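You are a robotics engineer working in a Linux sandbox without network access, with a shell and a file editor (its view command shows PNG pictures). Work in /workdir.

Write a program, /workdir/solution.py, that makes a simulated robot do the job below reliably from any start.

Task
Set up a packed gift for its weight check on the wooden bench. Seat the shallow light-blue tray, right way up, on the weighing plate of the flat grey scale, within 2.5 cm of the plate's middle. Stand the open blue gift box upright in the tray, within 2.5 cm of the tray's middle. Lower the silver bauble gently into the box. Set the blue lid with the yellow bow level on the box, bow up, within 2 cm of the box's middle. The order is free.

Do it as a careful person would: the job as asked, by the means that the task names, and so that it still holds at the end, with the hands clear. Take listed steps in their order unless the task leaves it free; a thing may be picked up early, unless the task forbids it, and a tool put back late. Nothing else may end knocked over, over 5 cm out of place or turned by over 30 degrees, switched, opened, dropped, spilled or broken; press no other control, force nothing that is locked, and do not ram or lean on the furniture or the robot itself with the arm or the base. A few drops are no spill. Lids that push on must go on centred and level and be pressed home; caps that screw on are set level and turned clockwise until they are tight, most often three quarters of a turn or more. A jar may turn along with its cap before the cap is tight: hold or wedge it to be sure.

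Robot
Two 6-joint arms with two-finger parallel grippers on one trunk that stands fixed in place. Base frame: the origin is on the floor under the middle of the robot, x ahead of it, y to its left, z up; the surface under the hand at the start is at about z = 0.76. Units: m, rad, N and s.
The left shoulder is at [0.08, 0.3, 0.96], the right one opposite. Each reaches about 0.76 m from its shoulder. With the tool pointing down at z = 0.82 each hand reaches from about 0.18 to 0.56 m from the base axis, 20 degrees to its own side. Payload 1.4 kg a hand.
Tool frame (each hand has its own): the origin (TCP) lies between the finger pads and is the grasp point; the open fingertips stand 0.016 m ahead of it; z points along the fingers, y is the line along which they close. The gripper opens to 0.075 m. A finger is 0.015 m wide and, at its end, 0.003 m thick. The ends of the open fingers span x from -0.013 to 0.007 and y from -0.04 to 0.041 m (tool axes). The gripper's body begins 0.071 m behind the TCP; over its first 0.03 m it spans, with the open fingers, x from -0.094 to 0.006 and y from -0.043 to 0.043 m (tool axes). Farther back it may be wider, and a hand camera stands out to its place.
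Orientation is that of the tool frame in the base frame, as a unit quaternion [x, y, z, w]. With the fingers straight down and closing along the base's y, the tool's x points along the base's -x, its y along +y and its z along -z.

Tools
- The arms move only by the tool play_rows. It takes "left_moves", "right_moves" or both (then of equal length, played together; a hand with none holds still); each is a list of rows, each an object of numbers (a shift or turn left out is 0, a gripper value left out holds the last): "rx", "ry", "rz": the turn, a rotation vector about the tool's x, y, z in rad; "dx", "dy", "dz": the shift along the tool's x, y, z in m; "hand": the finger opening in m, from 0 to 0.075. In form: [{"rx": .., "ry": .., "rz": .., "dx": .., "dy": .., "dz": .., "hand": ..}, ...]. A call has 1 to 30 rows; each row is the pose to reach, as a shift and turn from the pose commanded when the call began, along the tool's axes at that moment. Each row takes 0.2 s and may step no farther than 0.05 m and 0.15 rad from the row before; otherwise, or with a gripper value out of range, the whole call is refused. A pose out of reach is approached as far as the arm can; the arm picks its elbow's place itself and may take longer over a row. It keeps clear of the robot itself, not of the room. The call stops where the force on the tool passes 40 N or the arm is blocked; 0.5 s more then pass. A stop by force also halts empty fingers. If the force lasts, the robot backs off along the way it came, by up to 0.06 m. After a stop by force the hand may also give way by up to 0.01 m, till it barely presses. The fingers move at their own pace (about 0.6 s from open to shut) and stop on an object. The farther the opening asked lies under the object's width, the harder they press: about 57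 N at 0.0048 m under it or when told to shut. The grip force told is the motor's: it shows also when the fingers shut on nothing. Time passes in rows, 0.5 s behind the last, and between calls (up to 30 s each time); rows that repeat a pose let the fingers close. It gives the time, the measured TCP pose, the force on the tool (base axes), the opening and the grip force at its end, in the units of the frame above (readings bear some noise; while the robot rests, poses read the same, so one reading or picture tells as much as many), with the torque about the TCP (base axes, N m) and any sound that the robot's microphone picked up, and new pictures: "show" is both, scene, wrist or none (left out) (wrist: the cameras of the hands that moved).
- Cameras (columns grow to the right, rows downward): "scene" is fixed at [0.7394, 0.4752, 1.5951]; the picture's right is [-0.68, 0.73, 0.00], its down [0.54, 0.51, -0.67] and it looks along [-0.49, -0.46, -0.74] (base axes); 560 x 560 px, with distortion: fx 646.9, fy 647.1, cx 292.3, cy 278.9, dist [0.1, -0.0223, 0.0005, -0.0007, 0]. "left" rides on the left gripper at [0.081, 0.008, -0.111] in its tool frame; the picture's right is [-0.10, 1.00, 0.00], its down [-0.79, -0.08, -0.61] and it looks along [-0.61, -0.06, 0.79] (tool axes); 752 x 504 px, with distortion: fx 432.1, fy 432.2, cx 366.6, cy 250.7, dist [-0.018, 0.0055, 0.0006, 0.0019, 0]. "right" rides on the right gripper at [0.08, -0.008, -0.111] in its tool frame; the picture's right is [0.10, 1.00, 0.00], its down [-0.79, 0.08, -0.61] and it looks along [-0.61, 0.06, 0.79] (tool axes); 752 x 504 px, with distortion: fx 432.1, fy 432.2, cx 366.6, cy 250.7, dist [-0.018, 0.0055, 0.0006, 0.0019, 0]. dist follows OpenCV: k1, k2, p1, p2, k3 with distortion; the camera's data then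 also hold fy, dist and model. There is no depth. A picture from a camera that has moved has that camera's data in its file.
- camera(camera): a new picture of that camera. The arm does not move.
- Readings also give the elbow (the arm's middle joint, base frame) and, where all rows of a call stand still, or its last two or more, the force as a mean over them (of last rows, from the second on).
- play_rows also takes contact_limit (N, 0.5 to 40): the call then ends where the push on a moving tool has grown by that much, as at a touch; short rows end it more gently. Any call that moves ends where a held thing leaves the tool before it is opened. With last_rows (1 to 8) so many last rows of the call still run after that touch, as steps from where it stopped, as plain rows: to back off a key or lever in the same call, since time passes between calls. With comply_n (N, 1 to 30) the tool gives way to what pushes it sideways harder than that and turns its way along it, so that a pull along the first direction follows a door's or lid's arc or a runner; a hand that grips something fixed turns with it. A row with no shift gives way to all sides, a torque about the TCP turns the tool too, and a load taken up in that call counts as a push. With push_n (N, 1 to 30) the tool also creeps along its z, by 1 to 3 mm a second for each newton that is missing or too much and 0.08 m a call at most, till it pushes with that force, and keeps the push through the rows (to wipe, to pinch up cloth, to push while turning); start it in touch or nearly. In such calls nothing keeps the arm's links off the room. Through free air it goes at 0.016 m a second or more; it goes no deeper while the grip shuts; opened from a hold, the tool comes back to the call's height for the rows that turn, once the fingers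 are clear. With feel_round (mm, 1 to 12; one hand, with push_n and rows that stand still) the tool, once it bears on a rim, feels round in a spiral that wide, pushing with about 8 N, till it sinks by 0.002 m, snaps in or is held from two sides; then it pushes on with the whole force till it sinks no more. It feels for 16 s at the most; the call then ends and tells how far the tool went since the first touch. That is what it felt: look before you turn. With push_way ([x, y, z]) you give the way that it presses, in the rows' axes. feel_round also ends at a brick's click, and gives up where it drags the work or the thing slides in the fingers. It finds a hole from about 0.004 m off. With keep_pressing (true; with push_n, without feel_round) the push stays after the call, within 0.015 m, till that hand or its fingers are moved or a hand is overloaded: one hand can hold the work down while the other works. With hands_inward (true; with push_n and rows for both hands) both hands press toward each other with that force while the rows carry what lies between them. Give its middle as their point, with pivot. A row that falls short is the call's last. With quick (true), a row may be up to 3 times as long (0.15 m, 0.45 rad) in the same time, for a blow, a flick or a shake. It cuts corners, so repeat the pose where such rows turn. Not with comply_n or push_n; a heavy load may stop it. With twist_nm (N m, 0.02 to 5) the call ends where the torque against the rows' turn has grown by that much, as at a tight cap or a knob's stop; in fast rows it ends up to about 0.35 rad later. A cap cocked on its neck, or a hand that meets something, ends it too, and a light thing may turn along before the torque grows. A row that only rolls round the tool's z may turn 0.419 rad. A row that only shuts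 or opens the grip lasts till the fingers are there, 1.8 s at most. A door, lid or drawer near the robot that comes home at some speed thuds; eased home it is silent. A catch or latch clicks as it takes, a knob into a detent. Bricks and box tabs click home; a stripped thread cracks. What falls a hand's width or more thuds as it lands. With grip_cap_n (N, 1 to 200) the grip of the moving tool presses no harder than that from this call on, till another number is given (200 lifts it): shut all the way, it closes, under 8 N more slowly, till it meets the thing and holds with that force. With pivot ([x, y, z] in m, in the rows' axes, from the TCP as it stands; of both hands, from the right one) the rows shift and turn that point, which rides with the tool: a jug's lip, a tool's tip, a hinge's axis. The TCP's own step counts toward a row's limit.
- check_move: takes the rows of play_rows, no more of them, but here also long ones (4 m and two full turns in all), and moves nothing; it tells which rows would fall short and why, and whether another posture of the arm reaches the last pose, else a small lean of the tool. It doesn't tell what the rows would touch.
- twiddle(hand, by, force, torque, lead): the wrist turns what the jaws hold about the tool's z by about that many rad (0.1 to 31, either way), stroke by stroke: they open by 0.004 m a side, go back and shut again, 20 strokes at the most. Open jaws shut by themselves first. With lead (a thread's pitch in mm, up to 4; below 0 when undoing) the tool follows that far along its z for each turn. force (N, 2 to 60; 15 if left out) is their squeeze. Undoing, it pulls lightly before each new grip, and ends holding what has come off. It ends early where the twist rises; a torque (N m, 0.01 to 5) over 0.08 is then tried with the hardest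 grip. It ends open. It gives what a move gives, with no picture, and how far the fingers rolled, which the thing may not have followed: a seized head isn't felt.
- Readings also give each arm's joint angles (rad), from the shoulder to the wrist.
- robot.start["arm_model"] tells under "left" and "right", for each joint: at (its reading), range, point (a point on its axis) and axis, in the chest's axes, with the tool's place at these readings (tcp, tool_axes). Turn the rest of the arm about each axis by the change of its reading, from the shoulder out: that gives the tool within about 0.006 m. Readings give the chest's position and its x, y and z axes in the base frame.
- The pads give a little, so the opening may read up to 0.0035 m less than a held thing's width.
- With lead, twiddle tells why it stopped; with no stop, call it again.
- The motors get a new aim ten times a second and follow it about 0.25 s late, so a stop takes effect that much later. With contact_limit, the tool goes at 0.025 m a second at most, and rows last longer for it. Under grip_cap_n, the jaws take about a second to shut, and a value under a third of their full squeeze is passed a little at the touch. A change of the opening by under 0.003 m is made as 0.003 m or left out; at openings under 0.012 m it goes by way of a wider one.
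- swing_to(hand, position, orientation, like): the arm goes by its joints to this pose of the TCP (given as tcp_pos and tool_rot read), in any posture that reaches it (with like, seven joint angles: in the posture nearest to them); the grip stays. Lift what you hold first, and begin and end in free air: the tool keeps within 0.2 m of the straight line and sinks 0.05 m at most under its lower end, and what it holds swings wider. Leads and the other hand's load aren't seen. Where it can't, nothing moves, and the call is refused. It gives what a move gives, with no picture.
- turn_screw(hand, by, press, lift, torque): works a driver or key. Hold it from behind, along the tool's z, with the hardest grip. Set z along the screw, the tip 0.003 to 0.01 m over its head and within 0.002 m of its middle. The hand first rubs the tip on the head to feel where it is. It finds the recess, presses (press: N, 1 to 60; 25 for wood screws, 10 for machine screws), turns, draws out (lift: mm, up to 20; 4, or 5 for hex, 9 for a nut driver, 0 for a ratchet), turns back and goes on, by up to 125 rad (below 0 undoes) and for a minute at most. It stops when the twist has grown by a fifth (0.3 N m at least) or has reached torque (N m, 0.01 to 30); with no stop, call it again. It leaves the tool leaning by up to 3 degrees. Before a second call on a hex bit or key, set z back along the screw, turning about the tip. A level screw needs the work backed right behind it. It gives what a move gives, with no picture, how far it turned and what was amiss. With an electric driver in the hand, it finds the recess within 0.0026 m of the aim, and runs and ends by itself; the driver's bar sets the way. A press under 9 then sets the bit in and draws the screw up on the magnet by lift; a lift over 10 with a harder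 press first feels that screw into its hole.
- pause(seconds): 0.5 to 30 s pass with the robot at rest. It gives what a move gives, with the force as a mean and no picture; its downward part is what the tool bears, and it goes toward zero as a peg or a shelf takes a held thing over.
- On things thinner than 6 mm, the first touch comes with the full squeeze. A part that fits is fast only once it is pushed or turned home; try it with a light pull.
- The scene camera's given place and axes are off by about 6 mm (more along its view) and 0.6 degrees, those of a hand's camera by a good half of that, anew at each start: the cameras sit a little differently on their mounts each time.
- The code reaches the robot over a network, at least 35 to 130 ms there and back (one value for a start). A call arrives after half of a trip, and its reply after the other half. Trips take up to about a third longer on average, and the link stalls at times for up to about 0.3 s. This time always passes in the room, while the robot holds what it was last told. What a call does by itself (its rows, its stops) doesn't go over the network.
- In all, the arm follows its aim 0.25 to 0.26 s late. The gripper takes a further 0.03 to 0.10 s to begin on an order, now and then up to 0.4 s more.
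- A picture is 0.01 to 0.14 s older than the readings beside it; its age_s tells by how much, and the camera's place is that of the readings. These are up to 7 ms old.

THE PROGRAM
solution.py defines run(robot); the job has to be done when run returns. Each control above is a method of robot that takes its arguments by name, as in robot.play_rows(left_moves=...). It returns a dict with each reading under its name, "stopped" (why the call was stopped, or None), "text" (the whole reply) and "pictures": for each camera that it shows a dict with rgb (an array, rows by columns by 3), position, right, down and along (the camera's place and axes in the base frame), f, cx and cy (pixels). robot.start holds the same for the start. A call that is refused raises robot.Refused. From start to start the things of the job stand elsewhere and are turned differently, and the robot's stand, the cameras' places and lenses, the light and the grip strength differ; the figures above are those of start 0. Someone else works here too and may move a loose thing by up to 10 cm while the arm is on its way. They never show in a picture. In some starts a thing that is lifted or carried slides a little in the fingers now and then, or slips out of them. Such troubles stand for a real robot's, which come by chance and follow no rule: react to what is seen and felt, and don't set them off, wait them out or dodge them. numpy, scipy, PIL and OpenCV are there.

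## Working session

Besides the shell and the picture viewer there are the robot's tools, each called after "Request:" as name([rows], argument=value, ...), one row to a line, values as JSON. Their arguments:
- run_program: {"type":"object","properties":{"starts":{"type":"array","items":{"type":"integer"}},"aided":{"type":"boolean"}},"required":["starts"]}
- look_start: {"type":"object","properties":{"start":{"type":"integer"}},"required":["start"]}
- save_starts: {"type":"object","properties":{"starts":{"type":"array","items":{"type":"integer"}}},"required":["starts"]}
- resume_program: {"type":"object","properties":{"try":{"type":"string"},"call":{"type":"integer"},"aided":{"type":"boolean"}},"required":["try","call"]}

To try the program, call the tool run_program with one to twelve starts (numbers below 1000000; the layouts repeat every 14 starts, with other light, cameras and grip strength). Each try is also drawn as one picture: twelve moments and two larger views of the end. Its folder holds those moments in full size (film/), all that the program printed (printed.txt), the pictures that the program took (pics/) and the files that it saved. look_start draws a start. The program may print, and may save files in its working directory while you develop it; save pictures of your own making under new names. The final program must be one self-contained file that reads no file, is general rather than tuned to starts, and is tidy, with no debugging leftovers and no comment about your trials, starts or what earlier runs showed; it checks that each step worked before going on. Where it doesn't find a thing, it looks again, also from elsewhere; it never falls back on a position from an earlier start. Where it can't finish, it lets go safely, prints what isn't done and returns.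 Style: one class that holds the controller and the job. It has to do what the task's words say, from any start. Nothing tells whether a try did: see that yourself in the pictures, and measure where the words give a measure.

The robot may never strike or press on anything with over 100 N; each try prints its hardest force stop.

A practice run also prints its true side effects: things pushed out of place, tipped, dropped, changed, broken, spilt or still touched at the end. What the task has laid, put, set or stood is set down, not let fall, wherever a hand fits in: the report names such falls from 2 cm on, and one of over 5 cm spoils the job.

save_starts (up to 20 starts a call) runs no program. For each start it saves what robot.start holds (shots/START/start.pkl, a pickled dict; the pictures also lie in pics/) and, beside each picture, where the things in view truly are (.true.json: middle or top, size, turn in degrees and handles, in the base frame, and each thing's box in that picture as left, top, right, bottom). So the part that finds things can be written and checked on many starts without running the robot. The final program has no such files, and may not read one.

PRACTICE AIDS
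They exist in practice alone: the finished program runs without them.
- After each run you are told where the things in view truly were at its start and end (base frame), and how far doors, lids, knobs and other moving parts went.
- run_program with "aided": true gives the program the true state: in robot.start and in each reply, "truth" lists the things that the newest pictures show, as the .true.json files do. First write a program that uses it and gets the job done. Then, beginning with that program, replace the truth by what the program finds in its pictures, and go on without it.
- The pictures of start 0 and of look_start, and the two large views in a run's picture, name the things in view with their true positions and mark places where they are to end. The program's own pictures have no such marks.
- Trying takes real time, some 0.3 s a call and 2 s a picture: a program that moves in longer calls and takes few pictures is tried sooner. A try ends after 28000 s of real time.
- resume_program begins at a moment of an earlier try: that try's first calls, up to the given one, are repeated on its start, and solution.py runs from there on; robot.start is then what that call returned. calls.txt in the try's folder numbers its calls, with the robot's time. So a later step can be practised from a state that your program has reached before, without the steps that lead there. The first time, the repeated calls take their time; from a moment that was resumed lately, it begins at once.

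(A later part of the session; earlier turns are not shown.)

```bash
cd /workdir; ls; ls src tmp runs; wc -l src/*.py devtail.py; cat build.sh; cat src/a_geom.py
```

```text
__pycache__
build.sh
devlib.py
devtail.py
exp1.py
exp2.py
exp3.py
explore1.py
explore2.py
explore3.py
pics
runs
shots
solution.py
src
start0
tmp
runs:
002_start7
005_start10
005_start5
006_start7
007_start7
008_start12
008_start7
009_start12

src:
a_geom.py
b_shapes.py
c_vision.py
d_core.py
e_plan.py

tmp:
a.png
calib.pkl
calib2.pkl
col.py
kin.py
mos.py
off.py
ov.py
res1.pkl
rows.pkl
scenes0.png
scenes12.png
scenes6.png
snap.py
t1.py
t10.py
t11.py
t12.py
t13.py
t14.py
t15.py
t16.py
t17.py
t18.py
t2.py
t3.py
t4.py
t5.py
t6.py
t7.py
t8.py
t9.py
tr.py
vdev.py
  134 src/a_geom.py
  218 src/b_shapes.py
  297 src/c_vision.py
  283 src/d_core.py
   92 src/e_plan.py
   52 devtail.py
 1076 total
#!/bin/bash
# build.sh            -> final solution.py ; build.sh X.py -> with dev harness and X.py
cd /workdir
if [ -z "$1" ]; then cat src/*.py > solution.py; else cat src/*.py devtail.py "$@" > solution.py; fi
python3 -m py_compile solution.py
from itertools import combinations
from types import SimpleNamespace

import cv2
import numpy as np
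from scipy.spatial import ConvexHull
from scipy.spatial.transform import Rotation

UP = np.array([0.0, 0.0, 1.0])


# ---------------------------------------------------------------- poses (4 x 4 matrices)

def pose(position=(0, 0, 0), rotation=np.eye(3)):
    T = np.zeros(np.broadcast_shapes(np.shape(position)[:-1], np.shape(rotation)[:-2]) + (4, 4))
    T[..., :3, :3], T[..., :3, 3], T[..., 3, 3] = rotation, position, 1
    return T


def turn(vector):
    return Rotation.from_rotvec(vector).as_matrix()


def flat_pose(x, y, z, yaw):
    return pose((x, y, z), turn(UP * yaw))


def inverse(T):
    return pose(-T[:3, :3].T @ T[:3, 3], T[:3, :3].T)


def apply(T, points):
    return np.asarray(points) @ T[:3, :3].T + T[:3, 3]


def apply_each(poses, points):
    return points @ poses[:, :3, :3].swapaxes(1, 2) + poses[:, None, :3, 3]


def nudged(T, change):
    """T shifted by change[:3] and turned about its own origin by change[3:], in the parent's axes."""
    return pose(T[..., :3, 3] + change[..., :3], turn(change[..., 3:]) @ T[..., :3, :3])


def shifted(T, shift):
    return pose(T[..., :3, 3] + shift, T[..., :3, :3])


def difference(A, B):
    """The change that nudges B onto A."""
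    rotation = Rotation.from_matrix(A[..., :3, :3] @ B[..., :3, :3].swapaxes(-1, -2))
    return np.concatenate([A[..., :3, 3] - B[..., :3, 3], rotation.as_rotvec()], -1)


def apart(A, B, size=0.1):
    """How far the points of a thing of this size lie from each other at two poses, roughly."""
    return np.linalg.norm(difference(A, B) * np.repeat([1, size], 3), axis=-1)


def lever(offset):
    """Turns a nudge of a frame into the nudge of a point that rides at this offset from it."""
    matrix = np.eye(6)
    matrix[:3, 3:] = np.cross(offset, np.eye(3))
    return matrix


def in_axes_of(T):
    """Turns a nudge in the axes of T into one in its parent's axes."""
    return np.kron(np.eye(2), T[:3, :3])


def yaw_of(T):
    return np.arctan2(T[1, 0], T[0, 0])


def lean_of(T):
    return np.arccos(np.clip(T[2, 2], -1, 1))


def between(A, B, spacing=0.02):
    """Poses along the straight way from A to B."""
    return nudged(A, np.linspace(0, 1, 2 + int(apart(A, B, 0.15) / spacing))[:, None] * difference(B, A))


def wrapped(angle, period=2 * np.pi):
    return (angle + period / 2) % period - period / 2


def hand_axes(heading, tilt):
    """Fingers that close level and point down, raised by tilt toward the heading."""
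    return turn(UP * heading) @ turn([0, -tilt, 0]) @ np.diag([-1.0, 1.0, -1.0])


# ---------------------------------------------------------------- arms

HANDS = ("left", "right")
DRIVEN = [0, 1, 3, 4, 5, 6]
JOINT_FRICTION = np.array([0.004, 0.012, 0.01, 0.007, 0.005, 0.0045])


def make_arm(model, chest):
    axes = np.array(model["axis"])[DRIVEN]
    return SimpleNamespace(
        points=apply(chest, model["point"])[DRIVEN], axes=axes / np.linalg.norm(axes, axis=1, keepdims=True) @ chest[:3, :3].T,
        at=np.array(model["at"])[DRIVEN], limits=np.array(model["range"])[DRIVEN].T,
        tool=chest @ pose(model["tcp"], Rotation.from_matrix(np.transpose(model["tool_axes"])).as_matrix()))


def arm_chain(arm, joints):
    """The tool's pose, its Jacobian and the joints' places, for one or many sets of joint angles."""
    T, points, axes = pose(np.zeros(joints.shape[:-1] + (3,))), [], []
    for point, axis, angle in zip(arm.points, arm.axes, (joints - arm.at).T):
        points.append(T[..., :3, :3] @ point + T[..., :3, 3])
        axes.append(T[..., :3, :3] @ axis)
        rotation = turn(np.multiply.outer(angle, axis))
        T = T @ pose(point - rotation @ point, rotation)
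    T, points, axes = T @ arm.tool, np.stack(points, -2), np.stack(axes, -2)
    return T, np.concatenate([np.cross(axes, T[..., None, :3, 3] - points), axes], -1).swapaxes(-1, -2), points


def arm_solve(arm, goals, start, rounds=25):
    """Joint angles that bring the tool to one or many poses, and how far each falls short."""
    joints, weight = np.broadcast_to(start, goals.shape[:-2] + (6,)), np.repeat([1, 0.2], 3)
    for _ in range(rounds):
        T, jacobian, _ = arm_chain(arm, joints)
        error, slope = difference(goals, T) * weight, jacobian * weight[:, None]
        short = np.linalg.norm(error, axis=-1)
        if short.max() < 1e-5:
            break
        back = slope.swapaxes(-1, -2)
        step = np.linalg.solve(back @ slope + (1e-5 + 0.02 * short[..., None, None]) * np.eye(6), back @ error[..., None])[..., 0]
        joints = np.clip(joints + step / np.maximum(np.abs(step).max(-1, keepdims=True) / 0.4, 1), *arm.limits)
    return joints, short
```

```bash
cd /workdir; cat src/b_shapes.py
```

```text
# ---------------------------------------------------------------- shapes of the things and the gripper

BENCH_Z = 0.76
SCALE_HEIGHT, PLATE_MIDDLE = 0.018, np.array([0.0, 0.018, 0.018])
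TRAY_FLOOR, BOX_FLOOR, WALL = 0.002, 0.004, 0.003

# Mixes of red, green and blue that fall off across an edge, and the least fall per pixel that counts.
BLUE_MIX, COOL_MIX, GREEN_MIX, DARK_MIX, ANY_MIX = range(5)
MIXES = np.array([[-1.0, -0.2, 0.8], [-1.0, 0.0, 1.0], [-1.2, 2.4, -1.0], [-0.4, 0.0, -0.6]], np.float32)
LEAST_FALL = np.array([0.06, 0.025, 0.025, 0.04, 0.025])
SIDES = [(np.array([a, b, 0.0]), np.array([-b, a, 0.0])) for a, b in ((1, 0), (0, 1), (-1, 0), (0, -1))]


def rounded_ring(half_x, half_y, z, radius=0.0, steps=1):
    return np.array([[sx * (half_x - radius + radius * np.cos(a)), sy * (half_y - radius + radius * np.sin(a)), z]
                     for sx in (-1, 1) for sy in (-1, 1) for a in np.linspace(0, np.pi / 2, steps)])


def mark(start, end, normal, falling, mix):
    """An edge drawn on a face with this normal; the colour mix falls off toward `falling`."""
    return SimpleNamespace(ends=np.array([start, end], float), normal=np.array(normal, float),
                           falling=np.array(falling, float), mix=mix)


def patch(colour, normal, xs, ys, zs, weight=1.0):
    """A grid of spots that show a colour when seen from the side of the normal."""
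    return [(colour, (x, y, z), normal, weight) for x in xs for y in ys for z in zs]


def make_shape(colour, mix, half, height, hull, marks, spots, symmetry, outlined=np.inf):
    """A shape whose frame is at the middle of its underside and whose outline shows below the height `outlined`."""
    for normal, along in SIDES:
        reach, width = np.abs(normal[:2]) @ half, np.abs(along[:2]) @ half
        for s in np.linspace(-0.85, 0.85, 5):
            place = normal * (reach + 0.007) + along * s * width
            spots += [("beside", place, normal, 1.0), ("beside", place + UP * height, -normal, 1.0)]
    return SimpleNamespace(colour=colour, mix=mix, half=np.array(half), height=height, hull=np.vstack(hull), marks=marks,
                           spots=[np.array(column) for column in zip(*spots)], symmetry=symmetry, radius=0.0, outlined=outlined)


def wrapped_sides(half, low, high):
    """The marks and spots of four blue walls, two of which bear the ribbon."""
    marks = [mark((s * 0.0091, f * (half + 0.0005), low), (s * 0.0091, f * (half + 0.0005), high), (0, f, 0), (-s, 0, 0), BLUE_MIX)
             for s in (-1, 1) for f in (-1, 1)]
    levels = np.linspace(high, low, int((high - low) / 0.025) + 2)[:-1] - 0.006
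    spots = [("yellow" if s == 0 and normal[1] else "blue", normal * half + along * s + UP * z, normal, 1.0)
             for normal, along in SIDES for s in (-0.056, -0.028, 0, 0.028, 0.056) for z in levels]
    return marks, spots


def tray_shape():
    spots = patch("pale", UP, np.linspace(-0.076, 0.076, 7), np.linspace(-0.061, 0.061, 6), [0.008])
    return make_shape("pale", COOL_MIX, (0.085, 0.07), 0.012, [rounded_ring(0.085, 0.0699, z) for z in (0, 0.0119)],
                      [], spots, np.pi)


def box_shape():
    half, height = 0.065, 0.0972
    marks, spots = wrapped_sides(half, 0.004, height - 0.004)
    marks += [mark(0.0646 * (n + t) + UP * height, 0.0646 * (n - t) + UP * height, n, -n, BLUE_MIX) for n, t in SIDES]
    spots += patch("liner", UP, np.linspace(-0.055, 0.055, 5), np.linspace(-0.055, 0.055, 5), [height])
    return make_shape("blue", BLUE_MIX, (half, half), height, [rounded_ring(half, half, z) for z in (0, height)],
                      marks, spots, np.pi, height)


def lid_shape():
    half, height = 0.0696, 0.0296
    marks, spots = wrapped_sides(half, 0.002, height - 0.003)
    marks += [mark((s * 0.0091, f * 0.024, height + 0.0005), (s * 0.0091, f * 0.065, height + 0.0005), UP, (-s, 0, 0), BLUE_MIX)
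              for s in (-1, 1) for f in (-1, 1)]
    spots += patch("blue", UP, (-0.061, -0.04, -0.02, 0.02, 0.04, 0.061), (-0.061, -0.038, 0.038, 0.061), [height])
    spots += patch("blue", UP, (-0.061, 0.061), (-0.013, 0.013), [height])
    spots += patch("yellow", UP, [0], np.linspace(-0.06, 0.06, 7), [height], 1.5)
    spots += patch("yellow", UP, (-0.035, -0.02, 0.02, 0.035), [0], [height + 0.015], 1.5)
    hull = [rounded_ring(half - inset, half - inset, z, 0.002, 2)
            for inset, z in ((0, 0), (0, height - 0.0034), (0.001, height - 0.001), (0.0034, height))]
    return make_shape("blue", BLUE_MIX, (half, half), height, hull, marks, spots, np.pi)


def scale_shape():
    top = SCALE_HEIGHT
    corners = [(-0.0301, -0.0975, top), (0.0301, -0.0975, top), (0.0301, -0.0731, top), (-0.0301, -0.0731, top)]
    marks = [mark(corners[i], corners[(i + 1) % 4], UP, SIDES[i - 1][0], GREEN_MIX) for i in range(4)]
    spots = patch("grey", UP, np.linspace(-0.074, 0.074, 6), np.linspace(-0.06, 0.098, 6), [top])
    spots += patch("grey", UP, (-0.07, -0.045), [-0.095], [top]) + patch("button", UP, [0.055], [-0.086], [top], 2.0)
    spots += patch("green", UP, (-0.023, 0.023), (-0.091, -0.08), [top], 1.5)
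    hull = [rounded_ring(0.085 - inset, 0.1102 - inset, z, 0.019 - inset, 5) for inset, z in ((0, 0.0161), (0.0016, top))]
    return make_shape("grey", COOL_MIX, (0.085, 0.11), top, hull, marks, spots, 2 * np.pi)


def bauble_shape():
    """The frame is at the ball's middle; the spots lie on a disc that faces the camera, y upward."""
    radius = 0.03
    spots = [(colour, (share * radius * np.cos(a), share * radius * np.sin(a) + lift, 0), UP, 1.0)
             for colour, share, lift, count in (("shiny", 0.25, 0.004, 6), ("shiny", 0.6, 0.006, 12), ("beside", 1.2, 0, 18))
             for a in np.arange(count) * 2 * np.pi / count]
    return SimpleNamespace(colour="shiny", mix=ANY_MIX, half=np.array([radius, radius]), height=radius, radius=radius,
                           spots=[np.array(column) for column in zip(*spots)], symmetry=0.0)


SHAPES = dict(lid=lid_shape(), tray=tray_shape(), box=box_shape(), scale=scale_shape(), bauble=bauble_shape())

# A finger's outline as the hand's camera sees it, and the solids that hide the view: x, outward from the pad, z.
FINGER_EDGES = (((0.005, 0.0032, 0.0175), (0.005, 0.0068, -0.0025), (0, 1, 0)),
                ((0.005, 0.0083, -0.0105), (0.005, 0.0189, -0.0355), (0, 1, 0)),
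                ((-0.012, 0.0004, 0.0115), (-0.029, -0.001, -0.0235), (0, -1, 0)),
                ((0.003, -0.0006, 0.0193), (0.003, 0.0026, 0.0193), (0.6, 0, 0.8)))
FINGER_SOLIDS = (((0.003, 0, 0.02), (0.003, 0.003, 0.02), (-0.012, 0, 0.016), (0.005, 0.008, -0.007), (-0.022, -0.001, -0.01)),
                 ((0.005, 0.008, -0.007), (-0.022, -0.001, -0.01), (0.005, 0.025, -0.046), (0.006, 0.025, -0.066),
                  (-0.05, -0.001, -0.066)))
PALM_SOLID = np.array([[x, y, z] for x, z in ((0.006, -0.057), (0.006, -0.1), (-0.05, -0.1)) for y in (-0.062, 0.062)])
OPEN = 0.075


def cuboid(xs, ys, zs):
    return np.array([(x, y, z) for x in xs for y in ys for z in zs])


WRIST_SOLIDS = [cuboid((-0.094, 0.006), (-0.055, 0.055), (-0.085, -0.066)), cuboid((-0.078, -0.01), (-0.034, 0.034), (-0.15, -0.085)),
                cuboid((-0.12, -0.01), (-0.034, 0.034), (-0.2, -0.135)), cuboid((0.072, 0.1), (-0.02, 0.02), (-0.13, -0.105)),
                cuboid((-0.01, 0.08), (-0.012, 0.012), (-0.124, -0.11))]


def finger_shape(gap):
    marks = [mark(*(np.array([a, b]) + [0, gap / 2, 0]) * [1, side, 1], (0.6, 0, -0.8), np.array(falling) * [1, side, 1], DARK_MIX)
             for side in (-1, 1) for a, b, falling in FINGER_EDGES]
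    return SimpleNamespace(radius=0.0, hull=[], marks=marks)


def gripper_solids(gap):
    return [PALM_SOLID] + [(np.array(solid) + [0, gap / 2, 0]) * [1, side, 1] for side in (-1, 1) for solid in FINGER_SOLIDS]


def block_of(name, T):
    """A box (pose, low corner, high corner) that stands for a thing at T."""
    shape = SHAPES[name]
    if shape.radius:
        return T, np.full(3, -0.85 * shape.radius), np.full(3, 0.85 * shape.radius)
    return T, np.r_[-shape.half, 0], np.r_[shape.half, shape.height]



def arm_links(arm):
    """Solids round the upper arm and the forearm."""
    places = arm_chain(arm, arm.joints)[2]
    corners = cuboid((-0.025, 0.025), (-0.025, 0.025), (-0.025, 0.025))
    return [np.vstack([places[i] + corners, places[i + 1] + corners]) for i in (1, 2, 3)]


def open_walls(half_x, half_y, height, floor):
    return [((-half_x, -half_y, 0), (half_x, half_y, floor))] + [
        ((x0, y0, 0), (x1, y1, height)) for x0, y0, x1, y1 in (
            (-half_x, -half_y, WALL - half_x, half_y), (half_x - WALL, -half_y, half_x, half_y),
            (-half_x, -half_y, half_x, WALL - half_y), (-half_x, half_y - WALL, half_x, half_y))]


# What a thing is made of when it comes to keeping clear of it: blocks with their low and high corners.
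BLOCKS = {name: np.array(blocks) for name, blocks in dict(
    tray=open_walls(0.085, 0.07, 0.012, TRAY_FLOOR), box=open_walls(0.065, 0.065, 0.097, BOX_FLOOR),
    lid=[((-0.07, -0.07, 0), (0.07, 0.07, 0.03)), ((-0.045, -0.01, 0.03), (0.045, 0.01, 0.052))],
    scale=[((-0.085, -0.11, 0), (0.085, 0.11, SCALE_HEIGHT)), ((0.045, -0.096, 0), (0.065, -0.076, 0.024))],
    bauble=[((-0.008, -0.008, 0), (0.008, 0.008, 0.045))],
    hand=[(solid.min(0), solid.max(0)) for solid in WRIST_SOLIDS + gripper_solids(OPEN)]).items()}


def distance_to(name, T, points):
    local = apply(inverse(T), points)
    distance = np.linalg.norm(local, axis=-1) - SHAPES[name].radius if name == "bauble" else np.inf
    for low, high in BLOCKS[name]:
        beyond = np.maximum(low - local, local - high)
        distance = np.minimum(distance, np.linalg.norm(np.maximum(beyond, 0), axis=-1) + np.minimum(beyond.max(-1), 0))
    return distance


def filled(solids, spacing=0.012):
    """Points that fill convex solids, given by their corners."""
    points = [np.linspace(a, b, 2 + int(np.linalg.norm(b - a) / spacing)) for solid in solids for a, b in combinations(solid, 2)]
    points = np.vstack(solids + points)
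    return points[np.unique(np.round(points / spacing), axis=0, return_index=True)[1]]


def hand_points(gap):
    return np.vstack([filled(gripper_solids(gap)[1:], 0.008), filled([PALM_SOLID] + WRIST_SOLIDS, 0.02)])


def thing_points(name):
    _, low, high = block_of(name, np.eye(4))
    return filled([cuboid(*zip(low, high))], 0.015) * (1.15 if name == "bauble" else 1)


# ---------------------------------------------------------------- grips

TILTS = np.radians(np.arange(5, 62, 4))
TIP = np.array([[0.003, 0, 0.02], [-0.012, 0, 0.016]])
OPENING = dict(tray=0.024, box=0.036, lid=0.046, bauble=0.036)
SQUEEZE = dict(tray=25, box=25, lid=25, bauble=15)


def pinch(x, y, z, heading, tilt):
    """The tool's pose with the lower end of its fingertips at a place."""
    axes = hand_axes(heading, tilt)
    tip = TIP @ axes.T
    return pose(np.array([x, y, z]) - np.r_[(axes @ [-0.004, 0, 0.013])[:2], tip[:, 2].min()], axes)


def grips_on(name):
    """The tool's poses (in the thing's frame) that hold a thing, and how awkward each is."""
    if name == "lid":
        grips = [(pinch(0, 0, 0.032, heading, tilt), tilt) for heading in (0, np.pi) for tilt in TILTS]
    elif name == "bauble":
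        grips = [(pinch(0, 0, 0.03, heading, tilt), tilt) for heading in np.arange(36) * np.pi / 18 for tilt in TILTS]
    else:
        half, low = SHAPES[name].half - WALL / 2, TRAY_FLOOR + 0.001 if name == "tray" else SHAPES[name].height - 0.028
        grips = [(pinch(*(normal[:2] * half + way * shift * along[:2]), low, np.arctan2(way * along[1], way * along[0]), tilt),
                  tilt + 12 * abs(shift))
                 for normal, along in SIDES for way in (-1, 1) for shift in (-0.03, -0.015, 0, 0.015, 0.03) for tilt in TILTS]
    return [np.array(column) for column in zip(*grips)]
```

```bash
cd /workdir; cat src/c_vision.py
```

```text
# ---------------------------------------------------------------- pictures

WOOD_COLOUR = np.array([1.17, 1.0, 0.77], np.float32)


def ramp(values, start, end):
    return np.clip((values - start) / (end - start), 0, 1)


def make_view(picture):
    """A picture with its colours balanced on the bench's wood, and maps of what each pixel may be."""
    rgb = picture["rgb"].astype(np.float32)
    soft = cv2.GaussianBlur(rgb, (0, 0), 1.0) + 2
    sample = soft[::4, ::4].reshape(-1, 3)
    sample = sample[sample[:, 1] > 0.45 * np.percentile(sample[:, 1], 90)]
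    warmth, lime = np.log(sample[:, 0] / sample[:, 2]), np.log(sample[:, 1] ** 2 / sample[:, 0] / sample[:, 2]) / 2
    warm = np.percentile(warmth[lime < 0.2], 90)
    gain = WOOD_COLOUR / np.median(sample[np.abs(warmth - warm + 0.03) < 0.09], axis=0)
    red, light, blue = np.log(soft * gain).transpose(2, 0, 1)
    cool, lime = blue - red, light - (red + blue) / 2
    deep = ramp(cool - 0.5 * light, 0.42, 0.58) * ramp(cool, 0.2, 0.3)
    yellow = ramp(lime, 0.17, 0.25) * ramp(cool, -0.5, -0.65)
    wood = ramp(cool, -0.22, -0.32) * (1 - yellow) * ramp(light, -1.0, -0.8)
    neutral = ramp(cool, -0.3, -0.2) * ramp(cool, 0.2, 0.12)
    lit = ramp(light, -0.7, -0.5)
    colours = dict(blue=deep, yellow=yellow, wood=wood, pale=ramp(cool, 0.08, 0.18) * (1 - deep) * lit, grey=neutral * lit,
                   liner=neutral * ramp(light, -1.2, -0.9), shiny=neutral * ramp(light, -0.9, -0.6),
                   button=neutral * ramp(light, -0.25, -0.5), green=neutral * lit * ramp(lime, 0.02, 0.06))
    return SimpleNamespace(
        mixes=[rgb * gain @ mix for mix in MIXES], colours=colours, covered=np.zeros_like(light), rgb=picture["rgb"],
        size=np.array(rgb.shape[1::-1]), focal=np.array([picture["f"], picture["fy"]]),
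        centre=np.array([picture["cx"], picture["cy"]]), dist=np.array(picture["dist"]))


def camera_pose(picture):
    axes = np.array([picture["right"], picture["down"], picture["along"]]).T
    return pose(picture["position"], Rotation.from_matrix(axes).as_matrix())


def project(view, points):
    """Pixels of points given in the camera's frame, and which of them are in the picture."""
    depth = points[..., 2]
    x, y = (points[..., i] / np.maximum(depth, 1e-3) for i in (0, 1))
    r2 = np.minimum(x * x + y * y, 3.0)
    k1, k2, p1, p2, k3 = view.dist
    radial = 1 + r2 * (k1 + r2 * (k2 + r2 * k3))
    u = (x * radial + 2 * p1 * x * y + p2 * (r2 + 2 * x * x)) * view.focal[0] + view.centre[0]
    v = (y * radial + p1 * (r2 + 2 * y * y) + 2 * p2 * x * y) * view.focal[1] + view.centre[1]
    seen = (depth > 0.02) & (r2 < 2.0) & (u > 5) & (v > 5) & (u < view.size[0] - 6) & (v < view.size[1] - 6)
    return np.stack([u, v], -1), seen


def cover(view, solids):
    """Marks the pixels that these convex solids (corners in the camera's frame) hide."""
    for corners in solids:
        if corners[:, 2].min() > 0.01:
            cv2.fillConvexPoly(view.covered, cv2.convexHull(project(view, corners)[0].round().astype(np.int32)), 1.0)


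def read_map(image, pixels):
    flat = np.clip(pixels, -10, 4000).reshape(-1, pixels.shape[-2], 2).astype(np.float32)
    return cv2.remap(image, flat, None, cv2.INTER_LINEAR, borderMode=cv2.BORDER_REPLICATE).reshape(pixels.shape[:-1])


def entry_along(block, points):
    """Where the rays from the camera to these points enter a block, as a share of the way; inf if they miss it."""
    T, low, high = block
    eye = inverse(T)[:3, 3]
    rays = points @ T[:3, :3]
    rays[np.abs(rays) < 1e-9] = 1e-9
    a, b = (low - eye) / rays, (high - eye) / rays
    enter, leave = np.minimum(a, b).max(-1), np.maximum(a, b).min(-1)
    return np.where((enter < leave) & (leave > 0), enter, np.inf)


def hidden(name, others, points, outline=False):
    """Which points of a thing the others hide; with `outline`, also those in front of a thing of the same colour."""
    result = np.zeros(points.shape[:-1], bool)
    for other, T in others.items():
        block = block_of(other, T)
        if other == "tray":
            block = (T, block[1], block[2] - UP * 0.002)
        alike = SHAPES[other].colour == SHAPES[name].colour
        result |= entry_along(block, points) < np.where(alike & np.asarray(outline), 1e9, 1.0)
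    return result


def colour_match(view, name, rotations, positions, others):
    """For many poses (camera frame), how well the picture's colours fit: near 1 for a whole match, below 0 for bare bench.

    The first result is for the whole thing, the second for those parts of it that are in sight."""
    shape = SHAPES[name]
    colours, places, normals, weights = shape.spots
    if shape.radius:
        facing = -positions / np.linalg.norm(positions, axis=1, keepdims=True)
        across = np.cross(rotations[:, :, 2], facing)
        across /= np.linalg.norm(across, axis=1, keepdims=True) + 1e-9
        rotations = np.stack([across, np.cross(facing, across), facing], 2)
    points = (rotations @ places.T).transpose(0, 2, 1) + positions[:, None]
    facing = np.sum((rotations @ normals.T).transpose(0, 2, 1) * points, 2) / np.linalg.norm(points, axis=2)
    weights = weights * np.where(colours == "beside", facing < 0, ramp(facing, -0.05, -0.3))
    pixels, seen = project(view, points)
    seen &= (read_map(view.covered, pixels) < 0.5) & ~hidden(name, others, points, True)
    wood, own = read_map(view.colours["wood"], pixels), read_map(view.colours[shape.colour], pixels)
    merit = 0.5 * wood - own
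    for colour in set(colours) - {"beside"}:
        spots = colours == colour
        found = read_map(view.colours[colour], pixels[:, spots])
        other = np.maximum(read_map(view.colours["blue"], pixels[:, spots]), read_map(view.colours["pale"], pixels[:, spots]))
        merit[:, spots] = found - (1 - found) * np.maximum(wood[:, spots], 0.6 * other)
    shown = weights * seen * (colours != "beside")
    return (np.sum(merit * weights * seen, 1) / np.sum(weights * np.where(colours == "beside", 0.5, 1.0), 1),
            (np.sum(merit * shown, 1) + 0.4) / (np.sum(shown, 1) + 1))


def climb_colours(view, name, guess, spread, others, rounds=5, count=250):
    """The pose near the guess (camera frame, covariance `spread`) whose colours fit best, and how well they do."""
    rng = np.random.default_rng(0)
    root = np.linalg.cholesky(spread)
    middle, width = np.zeros(6), np.eye(6) * 1.3
    for _ in range(rounds):
        draws = np.vstack([middle, middle + rng.standard_normal((count, 6)) @ width.T])
        changes = draws @ root.T
        match = colour_match(view, name, turn(changes[:, 3:]) @ guess[:3, :3], guess[:3, 3] + changes[:, :3], others)[0]
        order = np.argsort(0.003 * np.sum(draws ** 2, 1) - match)
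        best = draws[order[:count // 12]]
        middle, width = best.mean(0), np.linalg.cholesky(np.cov(best.T) + 0.1 * width @ width.T)
    return nudged(guess, changes[order[0]]), match[order[0]]


def edge_points(view, shape, T, spacing=5.0):
    """Points along the edges of a shape at T (camera frame): place, edge direction, falling side, mix, edge number.

    The edges of the outline have even numbers, the marks odd ones."""
    eye = inverse(T)[:3, 3]
    if shape.radius:
        radius, distance = shape.radius, np.linalg.norm(eye)
        if distance < 1.5 * radius:
            return None
        toward = eye / distance
        across = np.cross(toward, [0.3, 0.5, 0.8])
        across /= np.linalg.norm(across)
        count = int(np.clip(2 * radius / distance * view.focal[0], 36, 120))
        angles = np.arange(count)[:, None] * 2 * np.pi / count
        out = np.cos(angles) * across + np.sin(angles) * np.cross(toward, across)
        places = toward * radius ** 2 / distance + out * radius * np.sqrt(1 - (radius / distance) ** 2)
        return places, np.cross(toward, out), out, np.full(count, shape.mix), np.arange(count) * 6 // count * 2
    edges = [(*m.ends, m.falling, m.mix, 2 * i + 1) for i, m in enumerate(shape.marks)
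             if m.normal @ (eye - m.ends[0]) > 0.12 * np.linalg.norm(eye - m.ends[0])]
    if len(shape.hull):
        corners = apply(T, shape.hull)
        if corners[:, 2].min() < 0.01:
            return None
        ring = shape.hull[ConvexHull(corners[:, :2] / corners[:, 2:]).vertices]
        edges += [(a, b, a - shape.hull.mean(0), shape.mix, 2 * i) for i, (a, b) in enumerate(zip(ring, np.roll(ring, -1, 0)))
                  if min(a[2], b[2]) < shape.outlined]
    parts = []
    for start, end, falling, mix, number in edges:
        ends = apply(T, [start, end])
        length = np.linalg.norm(np.diff(ends[:, :2] / ends[:, 2:], axis=0)) * view.focal[0]
        count = int(min((length - 3) / spacing, 60))
        if count > 0:
            share = (2.5 + (np.arange(count)[:, None] + 0.5) / count * (length - 5)) / length
            along = (end - start) / np.linalg.norm(end - start)
            parts.append((start + share * (end - start), np.tile(along, (count, 1)), np.tile(falling, (count, 1)),
                          np.full(count, mix), np.full(count, number)))
    return [np.concatenate(column) for column in zip(*parts)] if parts else None


def measure_edges(view, shape, T, unseen, reach):
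    """Seeks the shape's edges within `reach` pixels of where T puts them."""
    found = edge_points(view, shape, T)
    if found is None:
        return None
    places, along, falling, mix, number = found
    points = apply(T, places)
    pixels, seen = project(view, points)
    tangent = project(view, apply(T, places + 1e-4 * along))[0] - pixels
    tangent /= np.linalg.norm(tangent, axis=1, keepdims=True) + 1e-12
    normal = tangent[:, ::-1] * [1, -1]
    normal *= np.sign(np.sum(normal * (project(view, apply(T, places + 1e-3 * falling))[0] - pixels), 1))[:, None]
    keep = seen & ~unseen(points, number % 2 == 0)
    if keep.sum() < 6:
        return None
    places, pixels, tangent, normal, mix, number = (a[keep] for a in (places, pixels, tangent, normal, mix, number))
    steps = np.arange(-int(reach) - 3, int(reach) + 3.01, 0.5)
    lines = pixels[:, None] + steps[:, None] * normal[:, None]

    def fall_of(m, rows):
        profile = sum(read_map(view.mixes[m], lines[rows] + s * tangent[rows, None]) for s in (-1.5, 0, 1.5)) / 3
        return -np.gradient(cv2.GaussianBlur(profile, (9, 1), 1.4), 0.5, axis=1)

    fall = np.zeros(lines.shape[:2])
    for m in np.unique(mix):
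        rows = mix == m
        fall[rows] = np.hypot(fall_of(COOL_MIX, rows), fall_of(DARK_MIX, rows)) if m == ANY_MIX else fall_of(m, rows)
    fall /= LEAST_FALL[mix, None]
    blocked = cv2.dilate(read_map(view.covered, lines), np.ones((1, 9))) > 0.5
    peak = (fall > 1) & (fall >= np.roll(fall, 1, 1)) & (fall > np.roll(fall, -1, 1)) & (np.abs(steps) <= reach) & ~blocked
    merit = peak * np.sqrt(np.maximum(fall, 0)) * np.exp(-0.5 * (steps / reach) ** 2)
    best = np.clip(merit.argmax(1), 1, len(steps) - 2)
    before, at, after = (fall[np.arange(len(best)), best + i] for i in (-1, 0, 1))
    hit = merit.max(1) > 0
    offset = np.where(hit, steps[best] + 0.25 * (before - after) / np.minimum(before - 2 * at + after, -1e-6), 0)
    free = hit | ~blocked[:, len(steps) // 2]
    return SimpleNamespace(places=places[free], normal=normal[free], number=number[free], hit=hit[free],
                           target=(pixels + offset[:, None] * normal)[free], total=len(keep))


def edge_errors(view, edges, T):
    """How far (pixels) the found edges lie from the shape's at T, and how a nudge of T moves the shape's."""
    points = apply(T, edges.places)
    error = np.sum((edges.target - project(view, points)[0]) * edges.normal, 1)
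    pull = edges.normal * view.focal / points[:, 2:]
    pull = np.c_[pull, -np.sum(pull * points[:, :2], 1) / points[:, 2]]
    return error, np.c_[pull, np.cross(points - T[:3, 3], pull)]


def fit_edges(view, shape, start, guess, spread, unseen, reaches):
    """Refines a pose (camera frame) on the picture's edges, held toward the guess, whose covariance is `spread`."""
    T, stiffness = start, np.linalg.inv(spread)
    for reach in reaches:
        edges = measure_edges(view, shape, T, unseen, reach)
        if edges is None or edges.hit.sum() < 6:
            return None
        # Points on one edge err together, so a long edge counts as a few points only.
        trust = edges.hit / (0.5 ** 2 + 0.2 ** 2 * np.bincount(edges.number, edges.hit)[edges.number])
        for tolerance in np.maximum(reach * np.array([1.0, 0.5, 0.3, 0.2]), 1.0):
            error, slope = edge_errors(view, edges, T)
            weight = trust / (1 + (error / tolerance) ** 2) ** 2
            T = nudged(T, np.linalg.solve(slope.T @ (weight[:, None] * slope) + stiffness,
                                          slope.T @ (weight * error) + stiffness @ difference(guess, T)))
    error, slope = edge_errors(view, edges, T)
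    root = np.sqrt(weight)
    return SimpleNamespace(pose=T, slope=root[:, None] * slope, error=root * error, edges=edges,
                           good=edges.hit & (np.abs(error) < 1.3))


def fit_thing(view, name, start, guess, spread, others, reach=10):
    """An edge fit of a thing, with the count of edge points for it and against it."""
    shape = SHAPES[name]
    reaches = np.geomspace(reach, 3, 2 + int(np.log2(reach / 2)))
    fit = fit_edges(view, shape, start, guess, spread, lambda points, outline: hidden(name, others, points, outline), reaches)
    if fit is None:
        return None
    edges = fit.edges
    pixels = project(view, apply(fit.pose, edges.places))[0]
    missed = ~fit.good & (edges.number % 2 == 0)
    wrong = read_map(view.colours["wood"], pixels - 3.5 * edges.normal) > 0.5
    if shape.colour in ("blue", "pale"):
        wrong |= read_map(view.colours[shape.colour], pixels + 3.5 * edges.normal) > 0.5
    fit.count, fit.against = int(fit.good.sum()), int(np.sum(missed & wrong)) // (3 if shape.radius else 1)
    fit.share = fit.count / len(fit.good)
    fit.match, fit.hue = np.ravel(colour_match(view, name, fit.pose[None, :3, :3], fit.pose[None, :3, 3], others))
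    fit.convincing = (fit.count >= 20 and fit.share > 0.55 and fit.against < 3 + 0.12 * fit.count
                      and fit.hue > (-0.3 if shape.radius else 0.25))
    return fit


def convincing(fit):
    return fit is not None and fit.convincing


def merit_of(fit):
    """How much a fit speaks for a thing being there, or against it."""
    if fit is None:
        return 0.0
    if not convincing(fit):
        return min(0.0, 100 * fit.match) - 1e-3 * fit.against
    return fit.count * fit.share - 2 * fit.against + 50 * fit.match


def seek_thing(view, name, camera, places, spread, others):
    """Edge fits of a thing at the best of many places (base frame) where it may stand upright."""
    shape = SHAPES[name]
    back = inverse(camera)
    pixels, seen = project(view, apply(back, places + UP * shape.height * (not shape.radius)))
    likely = view.colours["liner" if name == "box" else shape.colour] + (name == "lid") * view.colours["yellow"]
    places = places[seen & (read_map(cv2.blur(likely, (15, 15)), pixels[None])[0] > 0.25)] if seen.any() else places[:0]
    if not len(places):
        return []
    yaws = np.arange(0, max(shape.symmetry, 0.1), np.pi / 12)
    match = np.array([colour_match(view, name, np.tile(back[:3, :3] @ turn(UP * yaw), (len(places), 1, 1)),
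                                   apply(back, places), others)[0] for yaw in yaws])
    fits = []
    for _ in range(3):
        i, j = np.unravel_index(match.argmax(), match.shape)
        if match[i, j] < 0.2:
            break
        guess = back @ flat_pose(*places[j], yaws[i])
        start, _ = climb_colours(view, name, guess, spread(places[j]), others)
        fits.append(fit_thing(view, name, start, guess, spread(places[j]), others))
        near = np.linalg.norm(places - places[j], axis=1) < 0.6 * shape.half.min()
        match[np.ix_(np.abs(wrapped(yaws - yaws[i], max(shape.symmetry, 0.1))) < 0.7, near)] = -1
    return [fit for fit in fits if fit is not None]
```

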